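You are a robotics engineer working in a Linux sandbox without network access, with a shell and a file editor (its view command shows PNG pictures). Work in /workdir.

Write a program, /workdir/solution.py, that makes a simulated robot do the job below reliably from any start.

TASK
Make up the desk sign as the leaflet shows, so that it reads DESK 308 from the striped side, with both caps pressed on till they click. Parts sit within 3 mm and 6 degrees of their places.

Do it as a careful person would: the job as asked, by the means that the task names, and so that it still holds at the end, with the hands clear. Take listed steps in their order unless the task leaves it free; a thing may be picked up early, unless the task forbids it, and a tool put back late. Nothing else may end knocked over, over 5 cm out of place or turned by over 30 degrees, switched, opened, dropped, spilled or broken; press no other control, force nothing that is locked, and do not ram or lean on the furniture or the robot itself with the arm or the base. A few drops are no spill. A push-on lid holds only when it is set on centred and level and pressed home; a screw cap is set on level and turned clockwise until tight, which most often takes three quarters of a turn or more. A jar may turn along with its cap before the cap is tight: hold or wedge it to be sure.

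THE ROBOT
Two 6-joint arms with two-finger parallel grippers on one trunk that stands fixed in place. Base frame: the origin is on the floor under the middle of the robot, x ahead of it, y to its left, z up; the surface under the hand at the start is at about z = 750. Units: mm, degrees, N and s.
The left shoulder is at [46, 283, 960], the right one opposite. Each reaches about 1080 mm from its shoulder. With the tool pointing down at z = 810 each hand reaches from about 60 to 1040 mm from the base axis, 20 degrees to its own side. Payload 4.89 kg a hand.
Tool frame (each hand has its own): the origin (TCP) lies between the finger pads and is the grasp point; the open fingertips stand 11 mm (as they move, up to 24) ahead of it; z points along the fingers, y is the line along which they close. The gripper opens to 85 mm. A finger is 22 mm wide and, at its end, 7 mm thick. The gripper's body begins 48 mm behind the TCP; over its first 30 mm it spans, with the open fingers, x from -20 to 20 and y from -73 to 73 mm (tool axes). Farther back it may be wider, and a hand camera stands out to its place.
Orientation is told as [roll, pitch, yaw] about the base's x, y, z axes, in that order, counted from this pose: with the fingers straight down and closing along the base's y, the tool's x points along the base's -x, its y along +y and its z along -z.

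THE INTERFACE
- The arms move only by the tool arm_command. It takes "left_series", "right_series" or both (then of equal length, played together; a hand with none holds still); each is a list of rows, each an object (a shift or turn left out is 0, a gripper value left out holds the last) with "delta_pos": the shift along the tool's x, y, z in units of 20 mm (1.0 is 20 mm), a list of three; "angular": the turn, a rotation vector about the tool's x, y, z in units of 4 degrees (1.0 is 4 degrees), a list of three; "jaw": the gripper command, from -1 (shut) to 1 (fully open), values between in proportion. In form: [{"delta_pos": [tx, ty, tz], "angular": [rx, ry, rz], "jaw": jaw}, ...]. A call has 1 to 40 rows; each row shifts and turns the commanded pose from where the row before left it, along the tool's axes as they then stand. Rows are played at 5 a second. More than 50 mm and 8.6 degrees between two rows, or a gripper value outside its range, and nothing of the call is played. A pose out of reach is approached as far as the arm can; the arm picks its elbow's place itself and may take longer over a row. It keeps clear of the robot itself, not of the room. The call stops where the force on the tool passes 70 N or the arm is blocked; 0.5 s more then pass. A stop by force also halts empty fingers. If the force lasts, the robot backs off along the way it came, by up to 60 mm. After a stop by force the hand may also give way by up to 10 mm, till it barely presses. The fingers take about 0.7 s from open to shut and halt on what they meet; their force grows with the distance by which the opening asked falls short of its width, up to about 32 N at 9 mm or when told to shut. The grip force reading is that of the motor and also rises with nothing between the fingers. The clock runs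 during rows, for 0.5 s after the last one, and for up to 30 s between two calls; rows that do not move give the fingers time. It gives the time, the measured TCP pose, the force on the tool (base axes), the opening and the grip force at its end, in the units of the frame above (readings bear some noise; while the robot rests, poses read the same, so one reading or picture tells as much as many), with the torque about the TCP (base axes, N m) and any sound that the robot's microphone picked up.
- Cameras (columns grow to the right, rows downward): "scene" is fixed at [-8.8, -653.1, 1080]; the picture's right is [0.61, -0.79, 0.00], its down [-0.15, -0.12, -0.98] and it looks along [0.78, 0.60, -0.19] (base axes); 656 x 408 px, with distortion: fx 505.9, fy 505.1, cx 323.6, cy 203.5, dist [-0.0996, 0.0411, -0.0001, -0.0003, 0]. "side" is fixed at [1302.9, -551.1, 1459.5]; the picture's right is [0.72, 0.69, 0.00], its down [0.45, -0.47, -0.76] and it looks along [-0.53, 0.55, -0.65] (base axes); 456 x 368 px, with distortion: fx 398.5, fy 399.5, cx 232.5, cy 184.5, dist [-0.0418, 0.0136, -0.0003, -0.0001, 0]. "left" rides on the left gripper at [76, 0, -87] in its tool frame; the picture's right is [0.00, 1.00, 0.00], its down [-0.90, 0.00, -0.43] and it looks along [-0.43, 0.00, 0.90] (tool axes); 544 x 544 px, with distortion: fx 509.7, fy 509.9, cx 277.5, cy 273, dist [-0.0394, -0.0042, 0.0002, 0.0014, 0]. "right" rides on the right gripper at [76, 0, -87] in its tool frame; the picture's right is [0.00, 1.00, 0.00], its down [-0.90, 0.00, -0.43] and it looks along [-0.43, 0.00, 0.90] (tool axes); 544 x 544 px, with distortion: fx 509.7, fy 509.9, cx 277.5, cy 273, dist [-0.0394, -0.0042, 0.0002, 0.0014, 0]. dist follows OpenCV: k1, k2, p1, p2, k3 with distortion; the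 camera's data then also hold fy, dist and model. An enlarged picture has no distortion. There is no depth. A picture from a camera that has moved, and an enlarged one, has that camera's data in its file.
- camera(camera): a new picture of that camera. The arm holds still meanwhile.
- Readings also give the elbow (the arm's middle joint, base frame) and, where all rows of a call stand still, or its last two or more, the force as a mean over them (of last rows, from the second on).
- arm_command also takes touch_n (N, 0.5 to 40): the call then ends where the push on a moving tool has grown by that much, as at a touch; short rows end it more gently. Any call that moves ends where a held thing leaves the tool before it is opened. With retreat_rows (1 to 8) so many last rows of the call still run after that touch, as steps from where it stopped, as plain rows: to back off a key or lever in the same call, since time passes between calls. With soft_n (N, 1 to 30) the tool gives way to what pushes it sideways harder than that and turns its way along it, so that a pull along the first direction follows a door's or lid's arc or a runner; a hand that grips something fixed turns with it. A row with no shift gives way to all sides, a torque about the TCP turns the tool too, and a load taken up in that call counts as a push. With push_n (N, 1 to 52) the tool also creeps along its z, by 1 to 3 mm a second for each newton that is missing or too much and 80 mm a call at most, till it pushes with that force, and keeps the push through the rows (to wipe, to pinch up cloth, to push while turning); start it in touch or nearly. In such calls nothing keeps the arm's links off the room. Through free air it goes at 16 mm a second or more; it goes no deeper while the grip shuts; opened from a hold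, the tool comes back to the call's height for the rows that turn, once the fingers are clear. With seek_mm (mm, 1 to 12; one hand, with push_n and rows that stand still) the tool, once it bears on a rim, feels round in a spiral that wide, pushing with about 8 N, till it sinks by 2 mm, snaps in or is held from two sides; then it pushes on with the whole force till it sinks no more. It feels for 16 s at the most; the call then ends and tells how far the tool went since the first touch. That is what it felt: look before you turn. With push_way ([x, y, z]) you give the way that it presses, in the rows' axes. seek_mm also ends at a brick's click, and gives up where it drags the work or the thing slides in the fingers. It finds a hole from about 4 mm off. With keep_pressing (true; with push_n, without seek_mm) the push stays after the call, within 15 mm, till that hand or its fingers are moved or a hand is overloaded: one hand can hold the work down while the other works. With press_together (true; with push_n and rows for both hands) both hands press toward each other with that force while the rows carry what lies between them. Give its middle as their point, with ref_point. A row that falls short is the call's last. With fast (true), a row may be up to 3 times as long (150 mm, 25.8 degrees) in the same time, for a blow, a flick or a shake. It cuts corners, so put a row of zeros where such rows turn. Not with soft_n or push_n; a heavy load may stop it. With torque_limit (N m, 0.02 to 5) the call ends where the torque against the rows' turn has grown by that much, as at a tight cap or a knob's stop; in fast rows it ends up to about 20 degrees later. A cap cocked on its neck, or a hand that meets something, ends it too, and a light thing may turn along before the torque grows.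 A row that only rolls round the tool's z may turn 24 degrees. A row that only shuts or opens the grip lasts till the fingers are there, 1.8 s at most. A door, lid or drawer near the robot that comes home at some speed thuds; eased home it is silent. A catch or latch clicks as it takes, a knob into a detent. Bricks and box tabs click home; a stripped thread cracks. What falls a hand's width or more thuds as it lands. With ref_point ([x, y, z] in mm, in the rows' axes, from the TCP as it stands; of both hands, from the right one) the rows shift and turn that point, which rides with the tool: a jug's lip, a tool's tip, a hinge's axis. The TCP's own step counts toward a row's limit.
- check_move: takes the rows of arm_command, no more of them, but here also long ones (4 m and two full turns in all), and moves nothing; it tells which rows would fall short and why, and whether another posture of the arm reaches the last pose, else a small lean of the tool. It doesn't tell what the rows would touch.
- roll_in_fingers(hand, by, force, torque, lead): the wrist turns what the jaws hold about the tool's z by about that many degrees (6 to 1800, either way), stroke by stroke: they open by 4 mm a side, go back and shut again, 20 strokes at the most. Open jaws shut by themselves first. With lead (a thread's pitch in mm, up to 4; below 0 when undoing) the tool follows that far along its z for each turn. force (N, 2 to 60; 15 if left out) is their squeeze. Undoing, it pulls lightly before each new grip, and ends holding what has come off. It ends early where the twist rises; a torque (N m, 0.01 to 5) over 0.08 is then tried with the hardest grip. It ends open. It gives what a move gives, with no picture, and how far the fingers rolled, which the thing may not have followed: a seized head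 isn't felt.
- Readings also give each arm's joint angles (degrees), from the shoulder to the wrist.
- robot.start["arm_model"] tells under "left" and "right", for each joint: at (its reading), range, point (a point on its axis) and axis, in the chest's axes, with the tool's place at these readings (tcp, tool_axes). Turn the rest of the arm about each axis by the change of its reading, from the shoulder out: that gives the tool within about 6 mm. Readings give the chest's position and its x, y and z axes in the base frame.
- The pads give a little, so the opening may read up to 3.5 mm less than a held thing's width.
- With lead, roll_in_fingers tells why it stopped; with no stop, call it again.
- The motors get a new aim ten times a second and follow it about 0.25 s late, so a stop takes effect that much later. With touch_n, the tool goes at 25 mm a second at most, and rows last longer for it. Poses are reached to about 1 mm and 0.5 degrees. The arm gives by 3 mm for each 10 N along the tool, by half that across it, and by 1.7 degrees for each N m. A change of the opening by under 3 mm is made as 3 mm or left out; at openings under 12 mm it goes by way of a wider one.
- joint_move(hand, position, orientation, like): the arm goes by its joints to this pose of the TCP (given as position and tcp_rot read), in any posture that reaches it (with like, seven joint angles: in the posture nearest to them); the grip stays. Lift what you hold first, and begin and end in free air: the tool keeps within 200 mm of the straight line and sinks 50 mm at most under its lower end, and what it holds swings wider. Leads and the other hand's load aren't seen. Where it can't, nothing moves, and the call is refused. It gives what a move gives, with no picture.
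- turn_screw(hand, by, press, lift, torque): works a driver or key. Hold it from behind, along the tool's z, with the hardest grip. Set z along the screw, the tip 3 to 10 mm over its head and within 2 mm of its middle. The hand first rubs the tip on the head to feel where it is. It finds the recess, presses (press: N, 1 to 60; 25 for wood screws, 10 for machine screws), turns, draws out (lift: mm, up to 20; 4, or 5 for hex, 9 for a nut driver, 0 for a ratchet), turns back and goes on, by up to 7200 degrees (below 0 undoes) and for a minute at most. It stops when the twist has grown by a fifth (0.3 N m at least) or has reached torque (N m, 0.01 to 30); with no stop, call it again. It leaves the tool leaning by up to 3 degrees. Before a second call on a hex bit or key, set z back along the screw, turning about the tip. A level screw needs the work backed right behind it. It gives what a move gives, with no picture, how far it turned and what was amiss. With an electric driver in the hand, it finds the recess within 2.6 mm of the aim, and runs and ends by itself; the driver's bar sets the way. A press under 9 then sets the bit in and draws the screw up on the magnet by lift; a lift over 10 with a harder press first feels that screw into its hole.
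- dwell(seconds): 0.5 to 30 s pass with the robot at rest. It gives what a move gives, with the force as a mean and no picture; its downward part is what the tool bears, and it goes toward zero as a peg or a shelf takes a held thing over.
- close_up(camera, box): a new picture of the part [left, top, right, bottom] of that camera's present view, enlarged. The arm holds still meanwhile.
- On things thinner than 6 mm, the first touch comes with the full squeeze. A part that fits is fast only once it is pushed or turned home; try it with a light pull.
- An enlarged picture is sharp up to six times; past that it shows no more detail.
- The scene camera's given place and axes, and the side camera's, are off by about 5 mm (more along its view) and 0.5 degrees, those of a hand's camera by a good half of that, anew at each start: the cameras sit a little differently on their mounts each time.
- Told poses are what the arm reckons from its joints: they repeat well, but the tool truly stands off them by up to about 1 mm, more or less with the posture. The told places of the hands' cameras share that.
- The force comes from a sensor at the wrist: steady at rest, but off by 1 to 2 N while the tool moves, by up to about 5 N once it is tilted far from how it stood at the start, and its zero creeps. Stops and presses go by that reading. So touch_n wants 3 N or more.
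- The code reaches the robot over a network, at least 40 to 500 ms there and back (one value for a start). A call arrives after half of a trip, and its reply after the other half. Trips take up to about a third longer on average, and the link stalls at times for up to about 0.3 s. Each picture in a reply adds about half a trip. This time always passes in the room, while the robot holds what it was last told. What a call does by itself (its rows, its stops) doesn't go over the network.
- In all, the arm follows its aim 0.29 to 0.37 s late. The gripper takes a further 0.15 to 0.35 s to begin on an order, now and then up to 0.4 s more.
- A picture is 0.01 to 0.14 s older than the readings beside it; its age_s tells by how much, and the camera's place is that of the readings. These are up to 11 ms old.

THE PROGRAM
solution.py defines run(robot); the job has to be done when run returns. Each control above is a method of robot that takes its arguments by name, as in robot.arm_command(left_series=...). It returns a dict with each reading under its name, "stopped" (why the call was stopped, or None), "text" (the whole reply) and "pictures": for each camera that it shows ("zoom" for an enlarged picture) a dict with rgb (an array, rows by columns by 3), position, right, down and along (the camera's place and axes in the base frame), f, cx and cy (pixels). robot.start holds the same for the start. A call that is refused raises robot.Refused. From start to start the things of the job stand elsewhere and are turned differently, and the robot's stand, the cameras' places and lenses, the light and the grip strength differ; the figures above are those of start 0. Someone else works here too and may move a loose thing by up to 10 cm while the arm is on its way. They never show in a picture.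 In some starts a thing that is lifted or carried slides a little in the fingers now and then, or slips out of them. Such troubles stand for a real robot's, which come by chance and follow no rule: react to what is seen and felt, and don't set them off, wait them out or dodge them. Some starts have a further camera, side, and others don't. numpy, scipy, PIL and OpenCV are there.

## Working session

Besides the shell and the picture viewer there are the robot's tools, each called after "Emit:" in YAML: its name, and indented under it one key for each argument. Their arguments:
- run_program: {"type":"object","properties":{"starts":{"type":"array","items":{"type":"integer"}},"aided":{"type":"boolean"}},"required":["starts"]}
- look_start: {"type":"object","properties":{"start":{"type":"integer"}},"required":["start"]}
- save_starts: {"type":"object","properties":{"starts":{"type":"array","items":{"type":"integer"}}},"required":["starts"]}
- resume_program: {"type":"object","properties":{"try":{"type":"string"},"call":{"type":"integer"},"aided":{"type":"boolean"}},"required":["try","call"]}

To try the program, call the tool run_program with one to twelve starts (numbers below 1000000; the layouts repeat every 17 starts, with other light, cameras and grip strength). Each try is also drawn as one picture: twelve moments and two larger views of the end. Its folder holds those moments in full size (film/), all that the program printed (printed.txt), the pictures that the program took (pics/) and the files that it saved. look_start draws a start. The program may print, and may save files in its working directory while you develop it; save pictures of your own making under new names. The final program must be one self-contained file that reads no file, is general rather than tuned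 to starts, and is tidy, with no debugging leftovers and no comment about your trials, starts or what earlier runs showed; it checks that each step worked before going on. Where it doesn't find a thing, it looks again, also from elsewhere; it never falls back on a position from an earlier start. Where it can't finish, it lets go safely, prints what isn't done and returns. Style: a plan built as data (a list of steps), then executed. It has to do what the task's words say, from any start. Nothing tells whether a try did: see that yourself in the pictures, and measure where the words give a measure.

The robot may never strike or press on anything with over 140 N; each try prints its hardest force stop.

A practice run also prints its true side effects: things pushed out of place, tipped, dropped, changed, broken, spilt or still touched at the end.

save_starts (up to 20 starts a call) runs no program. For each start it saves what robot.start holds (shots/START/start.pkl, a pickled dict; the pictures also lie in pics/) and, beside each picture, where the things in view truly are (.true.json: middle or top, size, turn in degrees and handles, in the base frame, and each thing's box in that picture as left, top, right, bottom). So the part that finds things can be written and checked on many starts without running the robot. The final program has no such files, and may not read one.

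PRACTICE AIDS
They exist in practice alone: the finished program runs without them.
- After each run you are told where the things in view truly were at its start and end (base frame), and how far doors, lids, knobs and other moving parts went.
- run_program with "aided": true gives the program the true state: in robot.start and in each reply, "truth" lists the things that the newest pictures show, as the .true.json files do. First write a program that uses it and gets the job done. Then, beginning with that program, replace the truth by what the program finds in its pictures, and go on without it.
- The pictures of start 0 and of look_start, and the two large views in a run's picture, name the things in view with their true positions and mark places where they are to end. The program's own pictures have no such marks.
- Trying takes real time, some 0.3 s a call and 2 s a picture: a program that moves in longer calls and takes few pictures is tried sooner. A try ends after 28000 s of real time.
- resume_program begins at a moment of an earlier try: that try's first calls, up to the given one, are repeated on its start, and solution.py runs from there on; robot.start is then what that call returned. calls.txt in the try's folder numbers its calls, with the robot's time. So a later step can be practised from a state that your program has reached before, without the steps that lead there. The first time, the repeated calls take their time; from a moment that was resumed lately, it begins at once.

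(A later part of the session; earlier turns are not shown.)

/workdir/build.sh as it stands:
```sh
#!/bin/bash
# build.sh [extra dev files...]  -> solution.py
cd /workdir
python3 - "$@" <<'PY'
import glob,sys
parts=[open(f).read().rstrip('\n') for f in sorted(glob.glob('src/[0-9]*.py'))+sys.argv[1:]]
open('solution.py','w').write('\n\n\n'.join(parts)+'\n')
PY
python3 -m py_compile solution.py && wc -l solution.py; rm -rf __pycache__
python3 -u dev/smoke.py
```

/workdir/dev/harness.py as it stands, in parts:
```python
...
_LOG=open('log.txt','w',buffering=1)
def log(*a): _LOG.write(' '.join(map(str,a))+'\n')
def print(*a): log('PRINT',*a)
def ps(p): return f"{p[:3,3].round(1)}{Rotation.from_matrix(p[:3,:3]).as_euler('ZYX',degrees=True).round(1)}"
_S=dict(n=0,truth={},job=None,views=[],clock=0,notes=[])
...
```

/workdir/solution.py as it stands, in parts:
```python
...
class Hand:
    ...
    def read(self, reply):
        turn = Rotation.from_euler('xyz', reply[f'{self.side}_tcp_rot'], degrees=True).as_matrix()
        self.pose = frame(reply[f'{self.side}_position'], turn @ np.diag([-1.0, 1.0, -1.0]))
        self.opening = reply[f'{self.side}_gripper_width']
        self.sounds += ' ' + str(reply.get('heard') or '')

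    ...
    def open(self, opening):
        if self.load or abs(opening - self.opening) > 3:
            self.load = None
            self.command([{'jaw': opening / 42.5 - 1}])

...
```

Emit:
run_program:
  starts: [62,68,70,71,73,74,75,76,77,78]
  aided: true

```text
start 62: the program crashed; ended at 0 s after 0 calls; force stops 0; side effects: none; picture: runs/025_start62/film.png
truly, at the start (base frame, mm): sign stand middle [696.0, 112.0, 795.0], turned -106.0 degrees; word tile middle [862.0, -269.0, 784.0], turned -57.0 degrees; number three tile middle [903.0, -332.0, 784.0], turned -57.0 degrees; number zero tile middle [835.0, 157.0, 784.0], turned -103.0 degrees; number eight tile middle [859.0, 264.0, 784.0], turned -103.0 degrees; top rail middle [654.0, -179.0, 757.0], turned 136.0 degrees; post cap middle [750.0, -340.0, 758.0], turned 137.0 degrees; post cap middle [792.0, -424.0, 758.0], turned 97.0 degrees; number five tile middle [847.0, 211.0, 784.0], turned -103.0 degrees; slotted block middle [847.0, 211.0, 759.0], turned -103.0 degrees; number six tile middle [821.0, -206.0, 784.0], turned -57.0 degrees; slotted block middle [862.0, -269.0, 759.0], turned -57.0 degrees; desk sign leaflet middle [1077.0, 365.0, 883.0], turned -74.0 degrees
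truly, at the end (base frame, mm): sign stand middle [696.0, 112.0, 795.0], turned -106.0 degrees; word tile middle [862.0, -269.0, 784.0], turned -57.0 degrees; number three tile middle [903.0, -332.0, 784.0], turned -57.0 degrees; number zero tile middle [835.0, 157.0, 784.0], turned -103.0 degrees; number eight tile middle [859.0, 264.0, 784.0], turned -103.0 degrees; top rail middle [654.0, -179.0, 757.0], turned 136.0 degrees; post cap middle [750.0, -340.0, 758.0], turned 137.0 degrees; post cap middle [792.0, -424.0, 758.0], turned 97.0 degrees; number five tile middle [847.0, 211.0, 784.0], turned -103.0 degrees; slotted block middle [847.0, 211.0, 759.0], turned -103.0 degrees; number six tile middle [821.0, -206.0, 784.0], turned -57.0 degrees; slotted block middle [862.0, -269.0, 759.0], turned -57.0 degrees; desk sign leaflet middle [1077.0, 365.0, 883.0], turned -74.0 degrees
Traceback (most recent call last):
  File "solution.py", line 1887, in run
    try: _run(Proxy(robot))
         ~~~~^^^^^^^^^^^^^^
  File "solution.py", line 1778, in run
    job.work()
    ~~~~~~~~^^
  File "solution.py", line 1809, in work
    ok=self.carry_out(step)
  File "solution.py", line 1754, in carry_out
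    self.attempt(step)
    ~~~~~~~~~~~~^^^^^^
  File "solution.py", line 1739, in attempt
    self.unload()
    ~~~~~~~~~~~^^
  File "solution.py", line 1871, in g
    _S['job']=self; log('>>',name,*map(_show,a)); t=time.process_time()
                    ~~~^^^^^^^^^^^^^^^^^^^^^^^^^
  File "solution.py", line 1822, in log
    def log(*a): print(*a,file=_LOG)
                 ~~~~~^^^^^^^^^^^^^^
TypeError: print() got an unexpected keyword argument 'file'

During handling of the above exception, another exception occurred:

Traceback (most recent call last):
  File "solution.py", line 1888, in run
    except Exception: note('CRASH',traceback.format_exc())
                      ~~~~^^^^^^^^^^^^^^^^^^^^^^^^^^^^^^^^
  File "solution.py", line 1826, in note
    log('NOTE',*a); _S['notes'].append(f"{_S['clock']:.0f}s "+' '.join(map(str,a)))
    ~~~^^^^^^^^^^^
  File "solution.py", line 1822, in log
    def log(*a): print(*a,file=_LOG)
                 ~~~~~^^^^^^^^^^^^^^
TypeError: print() got an unexpected keyword argument 'file'

start 68: the program crashed; ended at 0 s after 0 calls; force stops 0; side effects: none; picture: runs/025_start68/film.png
truly, at the start (base frame, mm): sign stand middle [661.0, 10.0, 795.0], turned -131.0 degrees; word tile middle [944.0, -288.0, 784.0], turned -101.0 degrees; number three tile middle [929.0, -361.0, 784.0], turned -101.0 degrees; number zero tile middle [834.0, 150.0, 784.0], turned -106.0 degrees; number eight tile middle [865.0, 256.0, 784.0], turned -106.0 degrees; top rail middle [705.0, -308.0, 757.0], turned 66.0 degrees; post cap middle [847.0, 0.0, 758.0], turned -76.0 degrees; post cap middle [820.0, -116.0, 758.0], turned -11.0 degrees; number five tile middle [850.0, 203.0, 784.0], turned -106.0 degrees
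truly, at the end (base frame, mm): sign stand middle [661.0, 10.0, 795.0], turned -131.0 degrees; word tile middle [944.0, -288.0, 784.0], turned -101.0 degrees; number three tile middle [929.0, -361.0, 784.0], turned -101.0 degrees; number zero tile middle [834.0, 150.0, 784.0], turned -106.0 degrees; number eight tile middle [865.0, 256.0, 784.0], turned -106.0 degrees; top rail middle [705.0, -308.0, 757.0], turned 66.0 degrees; post cap middle [847.0, 0.0, 758.0], turned -76.0 degrees; post cap middle [820.0, -116.0, 758.0], turned -11.0 degrees; number five tile middle [850.0, 203.0, 784.0], turned -106.0 degrees
Traceback (most recent call last):
  File "solution.py", line 1887, in run
    try: _run(Proxy(robot))
         ~~~~^^^^^^^^^^^^^^
  File "solution.py", line 1778, in run
    job.work()
    ~~~~~~~~^^
  File "solution.py", line 1809, in work
    ok=self.carry_out(step)
  File "solution.py", line 1754, in carry_out
    self.attempt(step)
    ~~~~~~~~~~~~^^^^^^
  File "solution.py", line 1739, in attempt
    self.unload()
    ~~~~~~~~~~~^^
  File "solution.py", line 1871, in g
    _S['job']=self; log('>>',name,*map(_show,a)); t=time.process_time()
                    ~~~^^^^^^^^^^^^^^^^^^^^^^^^^
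  File "solution.py", line 1822, in log
    def log(*a): print(*a,file=_LOG)
                 ~~~~~^^^^^^^^^^^^^^
TypeError: print() got an unexpected keyword argument 'file'

During handling of the above exception, another exception occurred:

Traceback (most recent call last):
  File "solution.py", line 1888, in run
    except Exception: note('CRASH',traceback.format_exc())
                      ~~~~^^^^^^^^^^^^^^^^^^^^^^^^^^^^^^^^
  File "solution.py", line 1826, in note
    log('NOTE',*a); _S['notes'].append(f"{_S['clock']:.0f}s "+' '.join(map(str,a)))
    ~~~^^^^^^^^^^^
  File "solution.py", line 1822, in log
    def log(*a): print(*a,file=_LOG)
                 ~~~~~^^^^^^^^^^^^^^
TypeError: print() got an unexpected keyword argument 'file'

start 70: the program crashed; ended at 0 s after 0 calls; force stops 0; side effects: none; picture: runs/025_start70/film.png
truly, at the start (base frame, mm): sign stand middle [780.0, -69.0, 795.0], turned 46.0 degrees; word tile middle [910.0, -317.0, 784.0], turned -75.0 degrees; number three tile middle [929.0, -390.0, 784.0], turned -75.0 degrees; number zero tile middle [820.0, 181.0, 784.0], turned -105.0 degrees; number eight tile middle [849.0, 287.0, 784.0], turned -105.0 degrees; top rail middle [944.0, -42.0, 757.0], turned -92.0 degrees; post cap middle [783.0, -315.0, 758.0], turned 81.0 degrees; post cap middle [1097.0, -206.0, 758.0], turned -174.0 degrees; number five tile middle [835.0, 234.0, 784.0], turned -105.0 degrees; slotted block middle [835.0, 234.0, 759.0], turned -105.0 degrees; number six tile middle [890.0, -245.0, 784.0], turned -75.0 degrees
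truly, at the end (base frame, mm): sign stand middle [780.0, -69.0, 795.0], turned 46.0 degrees; word tile middle [910.0, -317.0, 784.0], turned -75.0 degrees; number three tile middle [929.0, -390.0, 784.0], turned -75.0 degrees; number zero tile middle [820.0, 181.0, 784.0], turned -105.0 degrees; number eight tile middle [849.0, 287.0, 784.0], turned -105.0 degrees; top rail middle [944.0, -42.0, 757.0], turned -92.0 degrees; post cap middle [783.0, -315.0, 758.0], turned 81.0 degrees; post cap middle [1097.0, -206.0, 758.0], turned -174.0 degrees; number five tile middle [835.0, 234.0, 784.0], turned -105.0 degrees; slotted block middle [835.0, 234.0, 759.0], turned -105.0 degrees; number six tile middle [890.0, -245.0, 784.0], turned -75.0 degrees
Traceback (most recent call last):
  File "solution.py", line 1887, in run
    try: _run(Proxy(robot))
         ~~~~^^^^^^^^^^^^^^
  File "solution.py", line 1778, in run
    job.work()
    ~~~~~~~~^^
  File "solution.py", line 1809, in work
    ok=self.carry_out(step)
  File "solution.py", line 1754, in carry_out
    self.attempt(step)
    ~~~~~~~~~~~~^^^^^^
  File "solution.py", line 1739, in attempt
    self.unload()
    ~~~~~~~~~~~^^
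  File "solution.py", line 1871, in g
    _S['job']=self; log('>>',name,*map(_show,a)); t=time.process_time()
                    ~~~^^^^^^^^^^^^^^^^^^^^^^^^^
  File "solution.py", line 1822, in log
    def log(*a): print(*a,file=_LOG)
                 ~~~~~^^^^^^^^^^^^^^
TypeError: print() got an unexpected keyword argument 'file'

During handling of the above exception, another exception occurred:

Traceback (most recent call last):
  File "solution.py", line 1888, in run
    except Exception: note('CRASH',traceback.format_exc())
                      ~~~~^^^^^^^^^^^^^^^^^^^^^^^^^^^^^^^^
  File "solution.py", line 1826, in note
    log('NOTE',*a); _S['notes'].append(f"{_S['clock']:.0f}s "+' '.join(map(str,a)))
    ~~~^^^^^^^^^^^
  File "solution.py", line 1822, in log
    def log(*a): print(*a,file=_LOG)
                 ~~~~~^^^^^^^^^^^^^^
TypeError: print() got an unexpected keyword argument 'file'

start 71: the program crashed; ended at 0 s after 0 calls; force stops 0; side effects: none; picture: runs/025_start71/film.png
truly, at the start (base frame, mm): sign stand middle [844.0, -119.0, 795.0], turned -71.0 degrees; word tile middle [709.0, -394.0, 784.0], turned -92.0 degrees; number three tile middle [706.0, -468.0, 784.0], turned -92.0 degrees; number zero tile middle [830.0, 152.0, 784.0], turned -58.0 degrees; number eight tile middle [771.0, 245.0, 784.0], turned -58.0 degrees; top rail middle [646.0, -25.0, 757.0], turned -122.0 degrees; post cap middle [887.0, -282.0, 758.0], turned -146.0 degrees; post cap middle [547.0, -195.0, 758.0], turned -132.0 degrees; number six tile middle [712.0, -319.0, 784.0], turned -92.0 degrees; slotted block middle [709.0, -394.0, 759.0], turned -92.0 degrees; number five tile middle [800.0, 199.0, 784.0], turned -58.0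 degrees; slotted block middle [800.0, 199.0, 759.0], turned -58.0 degrees
truly, at the end (base frame, mm): sign stand middle [844.0, -119.0, 795.0], turned -71.0 degrees; word tile middle [709.0, -394.0, 784.0], turned -92.0 degrees; number three tile middle [706.0, -468.0, 784.0], turned -92.0 degrees; number zero tile middle [830.0, 152.0, 784.0], turned -58.0 degrees; number eight tile middle [771.0, 245.0, 784.0], turned -58.0 degrees; top rail middle [646.0, -25.0, 757.0], turned -122.0 degrees; post cap middle [887.0, -282.0, 758.0], turned -146.0 degrees; post cap middle [547.0, -195.0, 758.0], turned -132.0 degrees; number six tile middle [712.0, -319.0, 784.0], turned -92.0 degrees; slotted block middle [709.0, -394.0, 759.0], turned -92.0 degrees; number five tile middle [800.0, 199.0, 784.0], turned -58.0 degrees; slotted block middle [800.0, 199.0, 759.0], turned -58.0 degrees
Traceback (most recent call last):
  File "solution.py", line 1887, in run
    try: _run(Proxy(robot))
         ~~~~^^^^^^^^^^^^^^
  File "solution.py", line 1778, in run
    job.work()
    ~~~~~~~~^^
  File "solution.py", line 1809, in work
    ok=self.carry_out(step)
  File "solution.py", line 1754, in carry_out
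    self.attempt(step)
    ~~~~~~~~~~~~^^^^^^
  File "solution.py", line 1739, in attempt
    self.unload()
    ~~~~~~~~~~~^^
  File "solution.py", line 1871, in g
    _S['job']=self; log('>>',name,*map(_show,a)); t=time.process_time()
                    ~~~^^^^^^^^^^^^^^^^^^^^^^^^^
  File "solution.py", line 1822, in log
    def log(*a): print(*a,file=_LOG)
                 ~~~~~^^^^^^^^^^^^^^
TypeError: print() got an unexpected keyword argument 'file'

During handling of the above exception, another exception occurred:

Traceback (most recent call last):
  File "solution.py", line 1888, in run
    except Exception: note('CRASH',traceback.format_exc())
                      ~~~~^^^^^^^^^^^^^^^^^^^^^^^^^^^^^^^^
  File "solution.py", line 1826, in note
    log('NOTE',*a); _S['notes'].append(f"{_S['clock']:.0f}s "+' '.join(map(str,a)))
    ~~~^^^^^^^^^^^
  File "solution.py", line 1822, in log
    def log(*a): print(*a,file=_LOG)
                 ~~~~~^^^^^^^^^^^^^^
TypeError: print() got an unexpected keyword argument 'file'

start 73: the program crashed; ended at 0 s after 0 calls; force stops 0; side effects: none; picture: runs/025_start73/film.png
truly, at the start (base frame, mm): sign stand middle [846.0, 34.0, 795.0], turned -1.0 degrees; word tile middle [854.0, -263.0, 784.0], turned -74.0 degrees; number three tile middle [875.0, -335.0, 784.0], turned -74.0 degrees; number zero tile middle [708.0, 206.0, 784.0], turned -122.0 degrees; number eight tile middle [766.0, 300.0, 784.0], turned -122.0 degrees; top rail middle [769.0, -57.0, 757.0], turned 2.0 degrees; post cap middle [942.0, -179.0, 758.0], turned 71.0 degrees; post cap middle [776.0, -295.0, 758.0], turned 74.0 degrees; number five tile middle [737.0, 253.0, 784.0], turned -122.0 degrees; slotted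 block middle [737.0, 253.0, 759.0], turned -122.0 degrees; number six tile middle [833.0, -191.0, 784.0], turned -74.0 degrees; slotted block middle [854.0, -263.0, 759.0], turned -74.0 degrees
truly, at the end (base frame, mm): sign stand middle [846.0, 34.0, 795.0], turned -1.0 degrees; word tile middle [854.0, -263.0, 784.0], turned -74.0 degrees; number three tile middle [875.0, -335.0, 784.0], turned -74.0 degrees; number zero tile middle [708.0, 206.0, 784.0], turned -122.0 degrees; number eight tile middle [766.0, 300.0, 784.0], turned -122.0 degrees; top rail middle [769.0, -57.0, 757.0], turned 2.0 degrees; post cap middle [942.0, -179.0, 758.0], turned 71.0 degrees; post cap middle [776.0, -295.0, 758.0], turned 74.0 degrees; number five tile middle [737.0, 253.0, 784.0], turned -122.0 degrees; slotted block middle [737.0, 253.0, 759.0], turned -122.0 degrees; number six tile middle [833.0, -191.0, 784.0], turned -74.0 degrees; slotted block middle [854.0, -263.0, 759.0], turned -74.0 degrees
Traceback (most recent call last):
  File "solution.py", line 1887, in run
    try: _run(Proxy(robot))
         ~~~~^^^^^^^^^^^^^^
  File "solution.py", line 1778, in run
    job.work()
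    ~~~~~~~~^^
  File "solution.py", line 1809, in work
    ok=self.carry_out(step)
  File "solution.py", line 1754, in carry_out
    self.attempt(step)
    ~~~~~~~~~~~~^^^^^^
  File "solution.py", line 1739, in attempt
    self.unload()
    ~~~~~~~~~~~^^
  File "solution.py", line 1871, in g
    _S['job']=self; log('>>',name,*map(_show,a)); t=time.process_time()
                    ~~~^^^^^^^^^^^^^^^^^^^^^^^^^
  File "solution.py", line 1822, in log
    def log(*a): print(*a,file=_LOG)
                 ~~~~~^^^^^^^^^^^^^^
TypeError: print() got an unexpected keyword argument 'file'

During handling of the above exception, another exception occurred:

Traceback (most recent call last):
  File "solution.py", line 1888, in run
    except Exception: note('CRASH',traceback.format_exc())
                      ~~~~^^^^^^^^^^^^^^^^^^^^^^^^^^^^^^^^
  File "solution.py", line 1826, in note
    log('NOTE',*a); _S['notes'].append(f"{_S['clock']:.0f}s "+' '.join(map(str,a)))
    ~~~^^^^^^^^^^^
  File "solution.py", line 1822, in log
    def log(*a): print(*a,file=_LOG)
                 ~~~~~^^^^^^^^^^^^^^
TypeError: print() got an unexpected keyword argument 'file'

start 74: the program crashed; ended at 0 s after 0 calls; force stops 0; side effects: none; picture: runs/025_start74/film.png
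truly, at the start (base frame, mm): sign stand middle [651.0, 33.0, 795.0], turned 120.0 degrees; word tile middle [806.0, -273.0, 784.0], turned -75.0 degrees; number three tile middle [825.0, -345.0, 784.0], turned -75.0 degrees; number zero tile middle [880.0, 147.0, 784.0], turned -103.0 degrees; number eight tile middle [904.0, 254.0, 784.0], turned -103.0 degrees; top rail middle [810.0, 302.0, 757.0], turned -96.0 degrees; post cap middle [687.0, -337.0, 758.0], turned 82.0 degrees; post cap middle [662.0, -170.0, 758.0], turned -131.0 degrees; slotted block middle [806.0, -273.0, 759.0], turned -75.0 degrees; number six tile middle [787.0, -200.0, 784.0], turned -75.0 degrees; number five tile middle [892.0, 201.0, 784.0], turned -103.0 degrees; slotted block middle [892.0, 201.0, 759.0], turned -103.0 degrees
truly, at the end (base frame, mm): sign stand middle [651.0, 33.0, 795.0], turned 120.0 degrees; word tile middle [806.0, -273.0, 784.0], turned -75.0 degrees; number three tile middle [825.0, -345.0, 784.0], turned -75.0 degrees; number zero tile middle [880.0, 147.0, 784.0], turned -103.0 degrees; number eight tile middle [904.0, 254.0, 784.0], turned -103.0 degrees; top rail middle [810.0, 302.0, 757.0], turned -96.0 degrees; post cap middle [687.0, -337.0, 758.0], turned 82.0 degrees; post cap middle [662.0, -170.0, 758.0], turned -131.0 degrees; slotted block middle [806.0, -273.0, 759.0], turned -75.0 degrees; number six tile middle [787.0, -200.0, 784.0], turned -75.0 degrees; number five tile middle [892.0, 201.0, 784.0], turned -103.0 degrees; slotted block middle [892.0, 201.0, 759.0], turned -103.0 degrees
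Traceback (most recent call last):
  File "solution.py", line 1887, in run
    try: _run(Proxy(robot))
         ~~~~^^^^^^^^^^^^^^
  File "solution.py", line 1778, in run
    job.work()
    ~~~~~~~~^^
  File "solution.py", line 1809, in work
    ok=self.carry_out(step)
  File "solution.py", line 1754, in carry_out
    self.attempt(step)
    ~~~~~~~~~~~~^^^^^^
  File "solution.py", line 1739, in attempt
    self.unload()
    ~~~~~~~~~~~^^
  File "solution.py", line 1871, in g
    _S['job']=self; log('>>',name,*map(_show,a)); t=time.process_time()
                    ~~~^^^^^^^^^^^^^^^^^^^^^^^^^
  File "solution.py", line 1822, in log
    def log(*a): print(*a,file=_LOG)
                 ~~~~~^^^^^^^^^^^^^^
TypeError: print() got an unexpected keyword argument 'file'

During handling of the above exception, another exception occurred:

Traceback (most recent call last):
  File "solution.py", line 1888, in run
    except Exception: note('CRASH',traceback.format_exc())
                      ~~~~^^^^^^^^^^^^^^^^^^^^^^^^^^^^^^^^
  File "solution.py", line 1826, in note
    log('NOTE',*a); _S['notes'].append(f"{_S['clock']:.0f}s "+' '.join(map(str,a)))
    ~~~^^^^^^^^^^^
  File "solution.py", line 1822, in log
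    def log(*a): print(*a,file=_LOG)
                 ~~~~~^^^^^^^^^^^^^^
TypeError: print() got an unexpected keyword argument 'file'

start 75: the program crashed; ended at 0 s after 0 calls; force stops 0; side effects: none; picture: runs/025_start75/film.png
truly, at the start (base frame, mm): sign stand middle [885.0, -77.0, 795.0], turned -168.0 degrees; word tile middle [869.0, -293.0, 784.0], turned -68.0 degrees; number three tile middle [896.0, -362.0, 784.0], turned -68.0 degrees; number zero tile middle [793.0, 260.0, 784.0], turned -122.0 degrees; number eight tile middle [850.0, 354.0, 784.0], turned -122.0 degrees; top rail middle [582.0, -18.0, 757.0], turned 102.0 degrees; post cap middle [713.0, -284.0, 758.0], turned -15.0 degrees; post cap middle [704.0, 61.0, 758.0], turned -28.0 degrees; number six tile middle [841.0, -223.0, 784.0], turned -68.0 degrees; slotted block middle [869.0, -293.0, 759.0], turned -68.0 degrees; number five tile middle [822.0, 307.0, 784.0], turned -122.0 degrees
truly, at the end (base frame, mm): sign stand middle [885.0, -77.0, 795.0], turned -168.0 degrees; word tile middle [869.0, -293.0, 784.0], turned -68.0 degrees; number three tile middle [896.0, -362.0, 784.0], turned -68.0 degrees; number zero tile middle [793.0, 260.0, 784.0], turned -122.0 degrees; number eight tile middle [850.0, 354.0, 784.0], turned -122.0 degrees; top rail middle [582.0, -18.0, 757.0], turned 102.0 degrees; post cap middle [713.0, -284.0, 758.0], turned -15.0 degrees; post cap middle [704.0, 61.0, 758.0], turned -28.0 degrees; number six tile middle [841.0, -223.0, 784.0], turned -68.0 degrees; slotted block middle [869.0, -293.0, 759.0], turned -68.0 degrees; number five tile middle [822.0, 307.0, 784.0], turned -122.0 degrees
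Traceback (most recent call last):
  File "solution.py", line 1887, in run
    try: _run(Proxy(robot))
         ~~~~^^^^^^^^^^^^^^
  File "solution.py", line 1778, in run
    job.work()
    ~~~~~~~~^^
  File "solution.py", line 1809, in work
    ok=self.carry_out(step)
  File "solution.py", line 1754, in carry_out
    self.attempt(step)
    ~~~~~~~~~~~~^^^^^^
  File "solution.py", line 1739, in attempt
    self.unload()
    ~~~~~~~~~~~^^
  File "solution.py", line 1871, in g
    _S['job']=self; log('>>',name,*map(_show,a)); t=time.process_time()
                    ~~~^^^^^^^^^^^^^^^^^^^^^^^^^
  File "solution.py", line 1822, in log
    def log(*a): print(*a,file=_LOG)
                 ~~~~~^^^^^^^^^^^^^^
TypeError: print() got an unexpected keyword argument 'file'

During handling of the above exception, another exception occurred:

Traceback (most recent call last):
  File "solution.py", line 1888, in run
    except Exception: note('CRASH',traceback.format_exc())
                      ~~~~^^^^^^^^^^^^^^^^^^^^^^^^^^^^^^^^
  File "solution.py", line 1826, in note
    log('NOTE',*a); _S['notes'].append(f"{_S['clock']:.0f}s "+' '.join(map(str,a)))
    ~~~^^^^^^^^^^^
  File "solution.py", line 1822, in log
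    def log(*a): print(*a,file=_LOG)
                 ~~~~~^^^^^^^^^^^^^^
TypeError: print() got an unexpected keyword argument 'file'

start 76: the program crashed; ended at 0 s after 0 calls; force stops 0; side effects: none; picture: runs/025_start76/film.png
truly, at the start (base frame, mm): sign stand middle [816.0, -11.0, 795.0], turned -140.0 degrees; word tile middle [902.0, -271.0, 784.0], turned -93.0 degrees; number three tile middle [898.0, -346.0, 784.0], turned -93.0 degrees; number zero tile middle [894.0, 227.0, 784.0], turned -73.0 degrees; number eight tile middle [863.0, 332.0, 784.0], turned -73.0 degrees; top rail middle [768.0, 332.0, 757.0], turned 76.0 degrees; post cap middle [789.0, -410.0, 758.0], turned -170.0 degrees; post cap middle [839.0, -350.0, 758.0], turned 0.0 degrees
truly, at the end (base frame, mm): sign stand middle [816.0, -11.0, 795.0], turned -140.0 degrees; word tile middle [902.0, -271.0, 784.0], turned -93.0 degrees; number three tile middle [898.0, -346.0, 784.0], turned -93.0 degrees; number zero tile middle [894.0, 227.0, 784.0], turned -73.0 degrees; number eight tile middle [863.0, 332.0, 784.0], turned -73.0 degrees; top rail middle [768.0, 332.0, 757.0], turned 76.0 degrees; post cap middle [789.0, -410.0, 758.0], turned -170.0 degrees; post cap middle [839.0, -350.0, 758.0], turned 0.0 degrees
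Traceback (most recent call last):
  File "solution.py", line 1887, in run
    try: _run(Proxy(robot))
         ~~~~^^^^^^^^^^^^^^
  File "solution.py", line 1778, in run
    job.work()
    ~~~~~~~~^^
  File "solution.py", line 1809, in work
    ok=self.carry_out(step)
  File "solution.py", line 1754, in carry_out
    self.attempt(step)
    ~~~~~~~~~~~~^^^^^^
  File "solution.py", line 1739, in attempt
    self.unload()
    ~~~~~~~~~~~^^
  File "solution.py", line 1871, in g
    _S['job']=self; log('>>',name,*map(_show,a)); t=time.process_time()
                    ~~~^^^^^^^^^^^^^^^^^^^^^^^^^
  File "solution.py", line 1822, in log
    def log(*a): print(*a,file=_LOG)
                 ~~~~~^^^^^^^^^^^^^^
TypeError: print() got an unexpected keyword argument 'file'

During handling of the above exception, another exception occurred:

Traceback (most recent call last):
  File "solution.py", line 1888, in run
    except Exception: note('CRASH',traceback.format_exc())
                      ~~~~^^^^^^^^^^^^^^^^^^^^^^^^^^^^^^^^
  File "solution.py", line 1826, in note
    log('NOTE',*a); _S['notes'].append(f"{_S['clock']:.0f}s "+' '.join(map(str,a)))
    ~~~^^^^^^^^^^^
  File "solution.py", line 1822, in log
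    def log(*a): print(*a,file=_LOG)
                 ~~~~~^^^^^^^^^^^^^^
TypeError: print() got an unexpected keyword argument 'file'

start 77: the program crashed; ended at 0 s after 0 calls; force stops 0; side effects: none; picture: runs/025_start77/film.png
truly, at the start (base frame, mm): sign stand middle [850.0, -61.0, 795.0], turned -171.0 degrees; word tile middle [851.0, -251.0, 784.0], turned -99.0 degrees; number three tile middle [839.0, -325.0, 784.0], turned -99.0 degrees; number zero tile middle [804.0, 253.0, 784.0], turned -103.0 degrees; number eight tile middle [829.0, 360.0, 784.0], turned -103.0 degrees; top rail middle [646.0, 69.0, 757.0], turned 7.0 degrees; post cap middle [960.0, -222.0, 758.0], turned -144.0 degrees; post cap middle [678.0, -267.0, 758.0], turned 7.0 degrees; number six tile middle [862.0, -177.0, 784.0], turned -99.0 degrees; slotted block middle [851.0, -251.0, 759.0], turned -99.0 degrees; number five tile middle [816.0, 306.0, 784.0], turned -103.0 degrees; slotted block middle [816.0, 306.0, 759.0], turned -103.0 degrees
truly, at the end (base frame, mm): sign stand middle [850.0, -61.0, 795.0], turned -171.0 degrees; word tile middle [851.0, -251.0, 784.0], turned -99.0 degrees; number three tile middle [839.0, -325.0, 784.0], turned -99.0 degrees; number zero tile middle [804.0, 253.0, 784.0], turned -103.0 degrees; number eight tile middle [829.0, 360.0, 784.0], turned -103.0 degrees; top rail middle [646.0, 69.0, 757.0], turned 7.0 degrees; post cap middle [960.0, -222.0, 758.0], turned -144.0 degrees; post cap middle [678.0, -267.0, 758.0], turned 7.0 degrees; number six tile middle [862.0, -177.0, 784.0], turned -99.0 degrees; slotted block middle [851.0, -251.0, 759.0], turned -99.0 degrees; number five tile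 middle [816.0, 306.0, 784.0], turned -103.0 degrees; slotted block middle [816.0, 306.0, 759.0], turned -103.0 degrees
Traceback (most recent call last):
  File "solution.py", line 1887, in run
    try: _run(Proxy(robot))
         ~~~~^^^^^^^^^^^^^^
  File "solution.py", line 1778, in run
    job.work()
    ~~~~~~~~^^
  File "solution.py", line 1809, in work
    ok=self.carry_out(step)
  File "solution.py", line 1754, in carry_out
    self.attempt(step)
    ~~~~~~~~~~~~^^^^^^
  File "solution.py", line 1739, in attempt
    self.unload()
    ~~~~~~~~~~~^^
  File "solution.py", line 1871, in g
    _S['job']=self; log('>>',name,*map(_show,a)); t=time.process_time()
                    ~~~^^^^^^^^^^^^^^^^^^^^^^^^^
  File "solution.py", line 1822, in log
    def log(*a): print(*a,file=_LOG)
                 ~~~~~^^^^^^^^^^^^^^
TypeError: print() got an unexpected keyword argument 'file'

During handling of the above exception, another exception occurred:

Traceback (most recent call last):
  File "solution.py", line 1888, in run
    except Exception: note('CRASH',traceback.format_exc())
                      ~~~~^^^^^^^^^^^^^^^^^^^^^^^^^^^^^^^^
  File "solution.py", line 1826, in note
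    log('NOTE',*a); _S['notes'].append(f"{_S['clock']:.0f}s "+' '.join(map(str,a)))
    ~~~^^^^^^^^^^^
  File "solution.py", line 1822, in log
    def log(*a): print(*a,file=_LOG)
                 ~~~~~^^^^^^^^^^^^^^
TypeError: print() got an unexpected keyword argument 'file'

start 78: the program crashed; ended at 0 s after 0 calls; force stops 0; side effects: none; picture: runs/025_start78/film.png
truly, at the start (base frame, mm): sign stand middle [709.0, 86.0, 795.0], turned 95.0 degrees; word tile middle [939.0, -255.0, 784.0], turned -51.0 degrees; number three tile middle [986.0, -314.0, 784.0], turned -51.0 degrees; number zero tile middle [915.0, 277.0, 784.0], turned -113.0 degrees; number eight tile middle [958.0, 379.0, 784.0], turned -113.0 degrees; top rail middle [795.0, 277.0, 757.0], turned -86.0 degrees; post cap middle [827.0, -106.0, 758.0], turned 162.0 degrees; post cap middle [726.0, -145.0, 758.0], turned -53.0 degrees; number six tile middle [892.0, -197.0, 784.0], turned -51.0 degrees
truly, at the end (base frame, mm): sign stand middle [709.0, 86.0, 795.0], turned 95.0 degrees; word tile middle [939.0, -255.0, 784.0], turned -51.0 degrees; number three tile middle [986.0, -314.0, 784.0], turned -51.0 degrees; number zero tile middle [915.0, 277.0, 784.0], turned -113.0 degrees; number eight tile middle [958.0, 379.0, 784.0], turned -113.0 degrees; top rail middle [795.0, 277.0, 757.0], turned -86.0 degrees; post cap middle [827.0, -106.0, 758.0], turned 162.0 degrees; post cap middle [726.0, -145.0, 758.0], turned -53.0 degrees; number six tile middle [892.0, -197.0, 784.0], turned -51.0 degrees
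Traceback (most recent call last):
  File "solution.py", line 1887, in run
    try: _run(Proxy(robot))
         ~~~~^^^^^^^^^^^^^^
  File "solution.py", line 1778, in run
    job.work()
    ~~~~~~~~^^
  File "solution.py", line 1809, in work
    ok=self.carry_out(step)
  File "solution.py", line 1754, in carry_out
    self.attempt(step)
    ~~~~~~~~~~~~^^^^^^
  File "solution.py", line 1739, in attempt
    self.unload()
    ~~~~~~~~~~~^^
  File "solution.py", line 1871, in g
    _S['job']=self; log('>>',name,*map(_show,a)); t=time.process_time()
                    ~~~^^^^^^^^^^^^^^^^^^^^^^^^^
  File "solution.py", line 1822, in log
    def log(*a): print(*a,file=_LOG)
                 ~~~~~^^^^^^^^^^^^^^
TypeError: print() got an unexpected keyword argument 'file'

During handling of the above exception, another exception occurred:

Traceback (most recent call last):
  File "solution.py", line 1888, in run
    except Exception: note('CRASH',traceback.format_exc())
                      ~~~~^^^^^^^^^^^^^^^^^^^^^^^^^^^^^^^^
  File "solution.py", line 1826, in note
    log('NOTE',*a); _S['notes'].append(f"{_S['clock']:.0f}s "+' '.join(map(str,a)))
    ~~~^^^^^^^^^^^
  File "solution.py", line 1822, in log
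    def log(*a): print(*a,file=_LOG)
                 ~~~~~^^^^^^^^^^^^^^
TypeError: print() got an unexpected keyword argument 'file'
```

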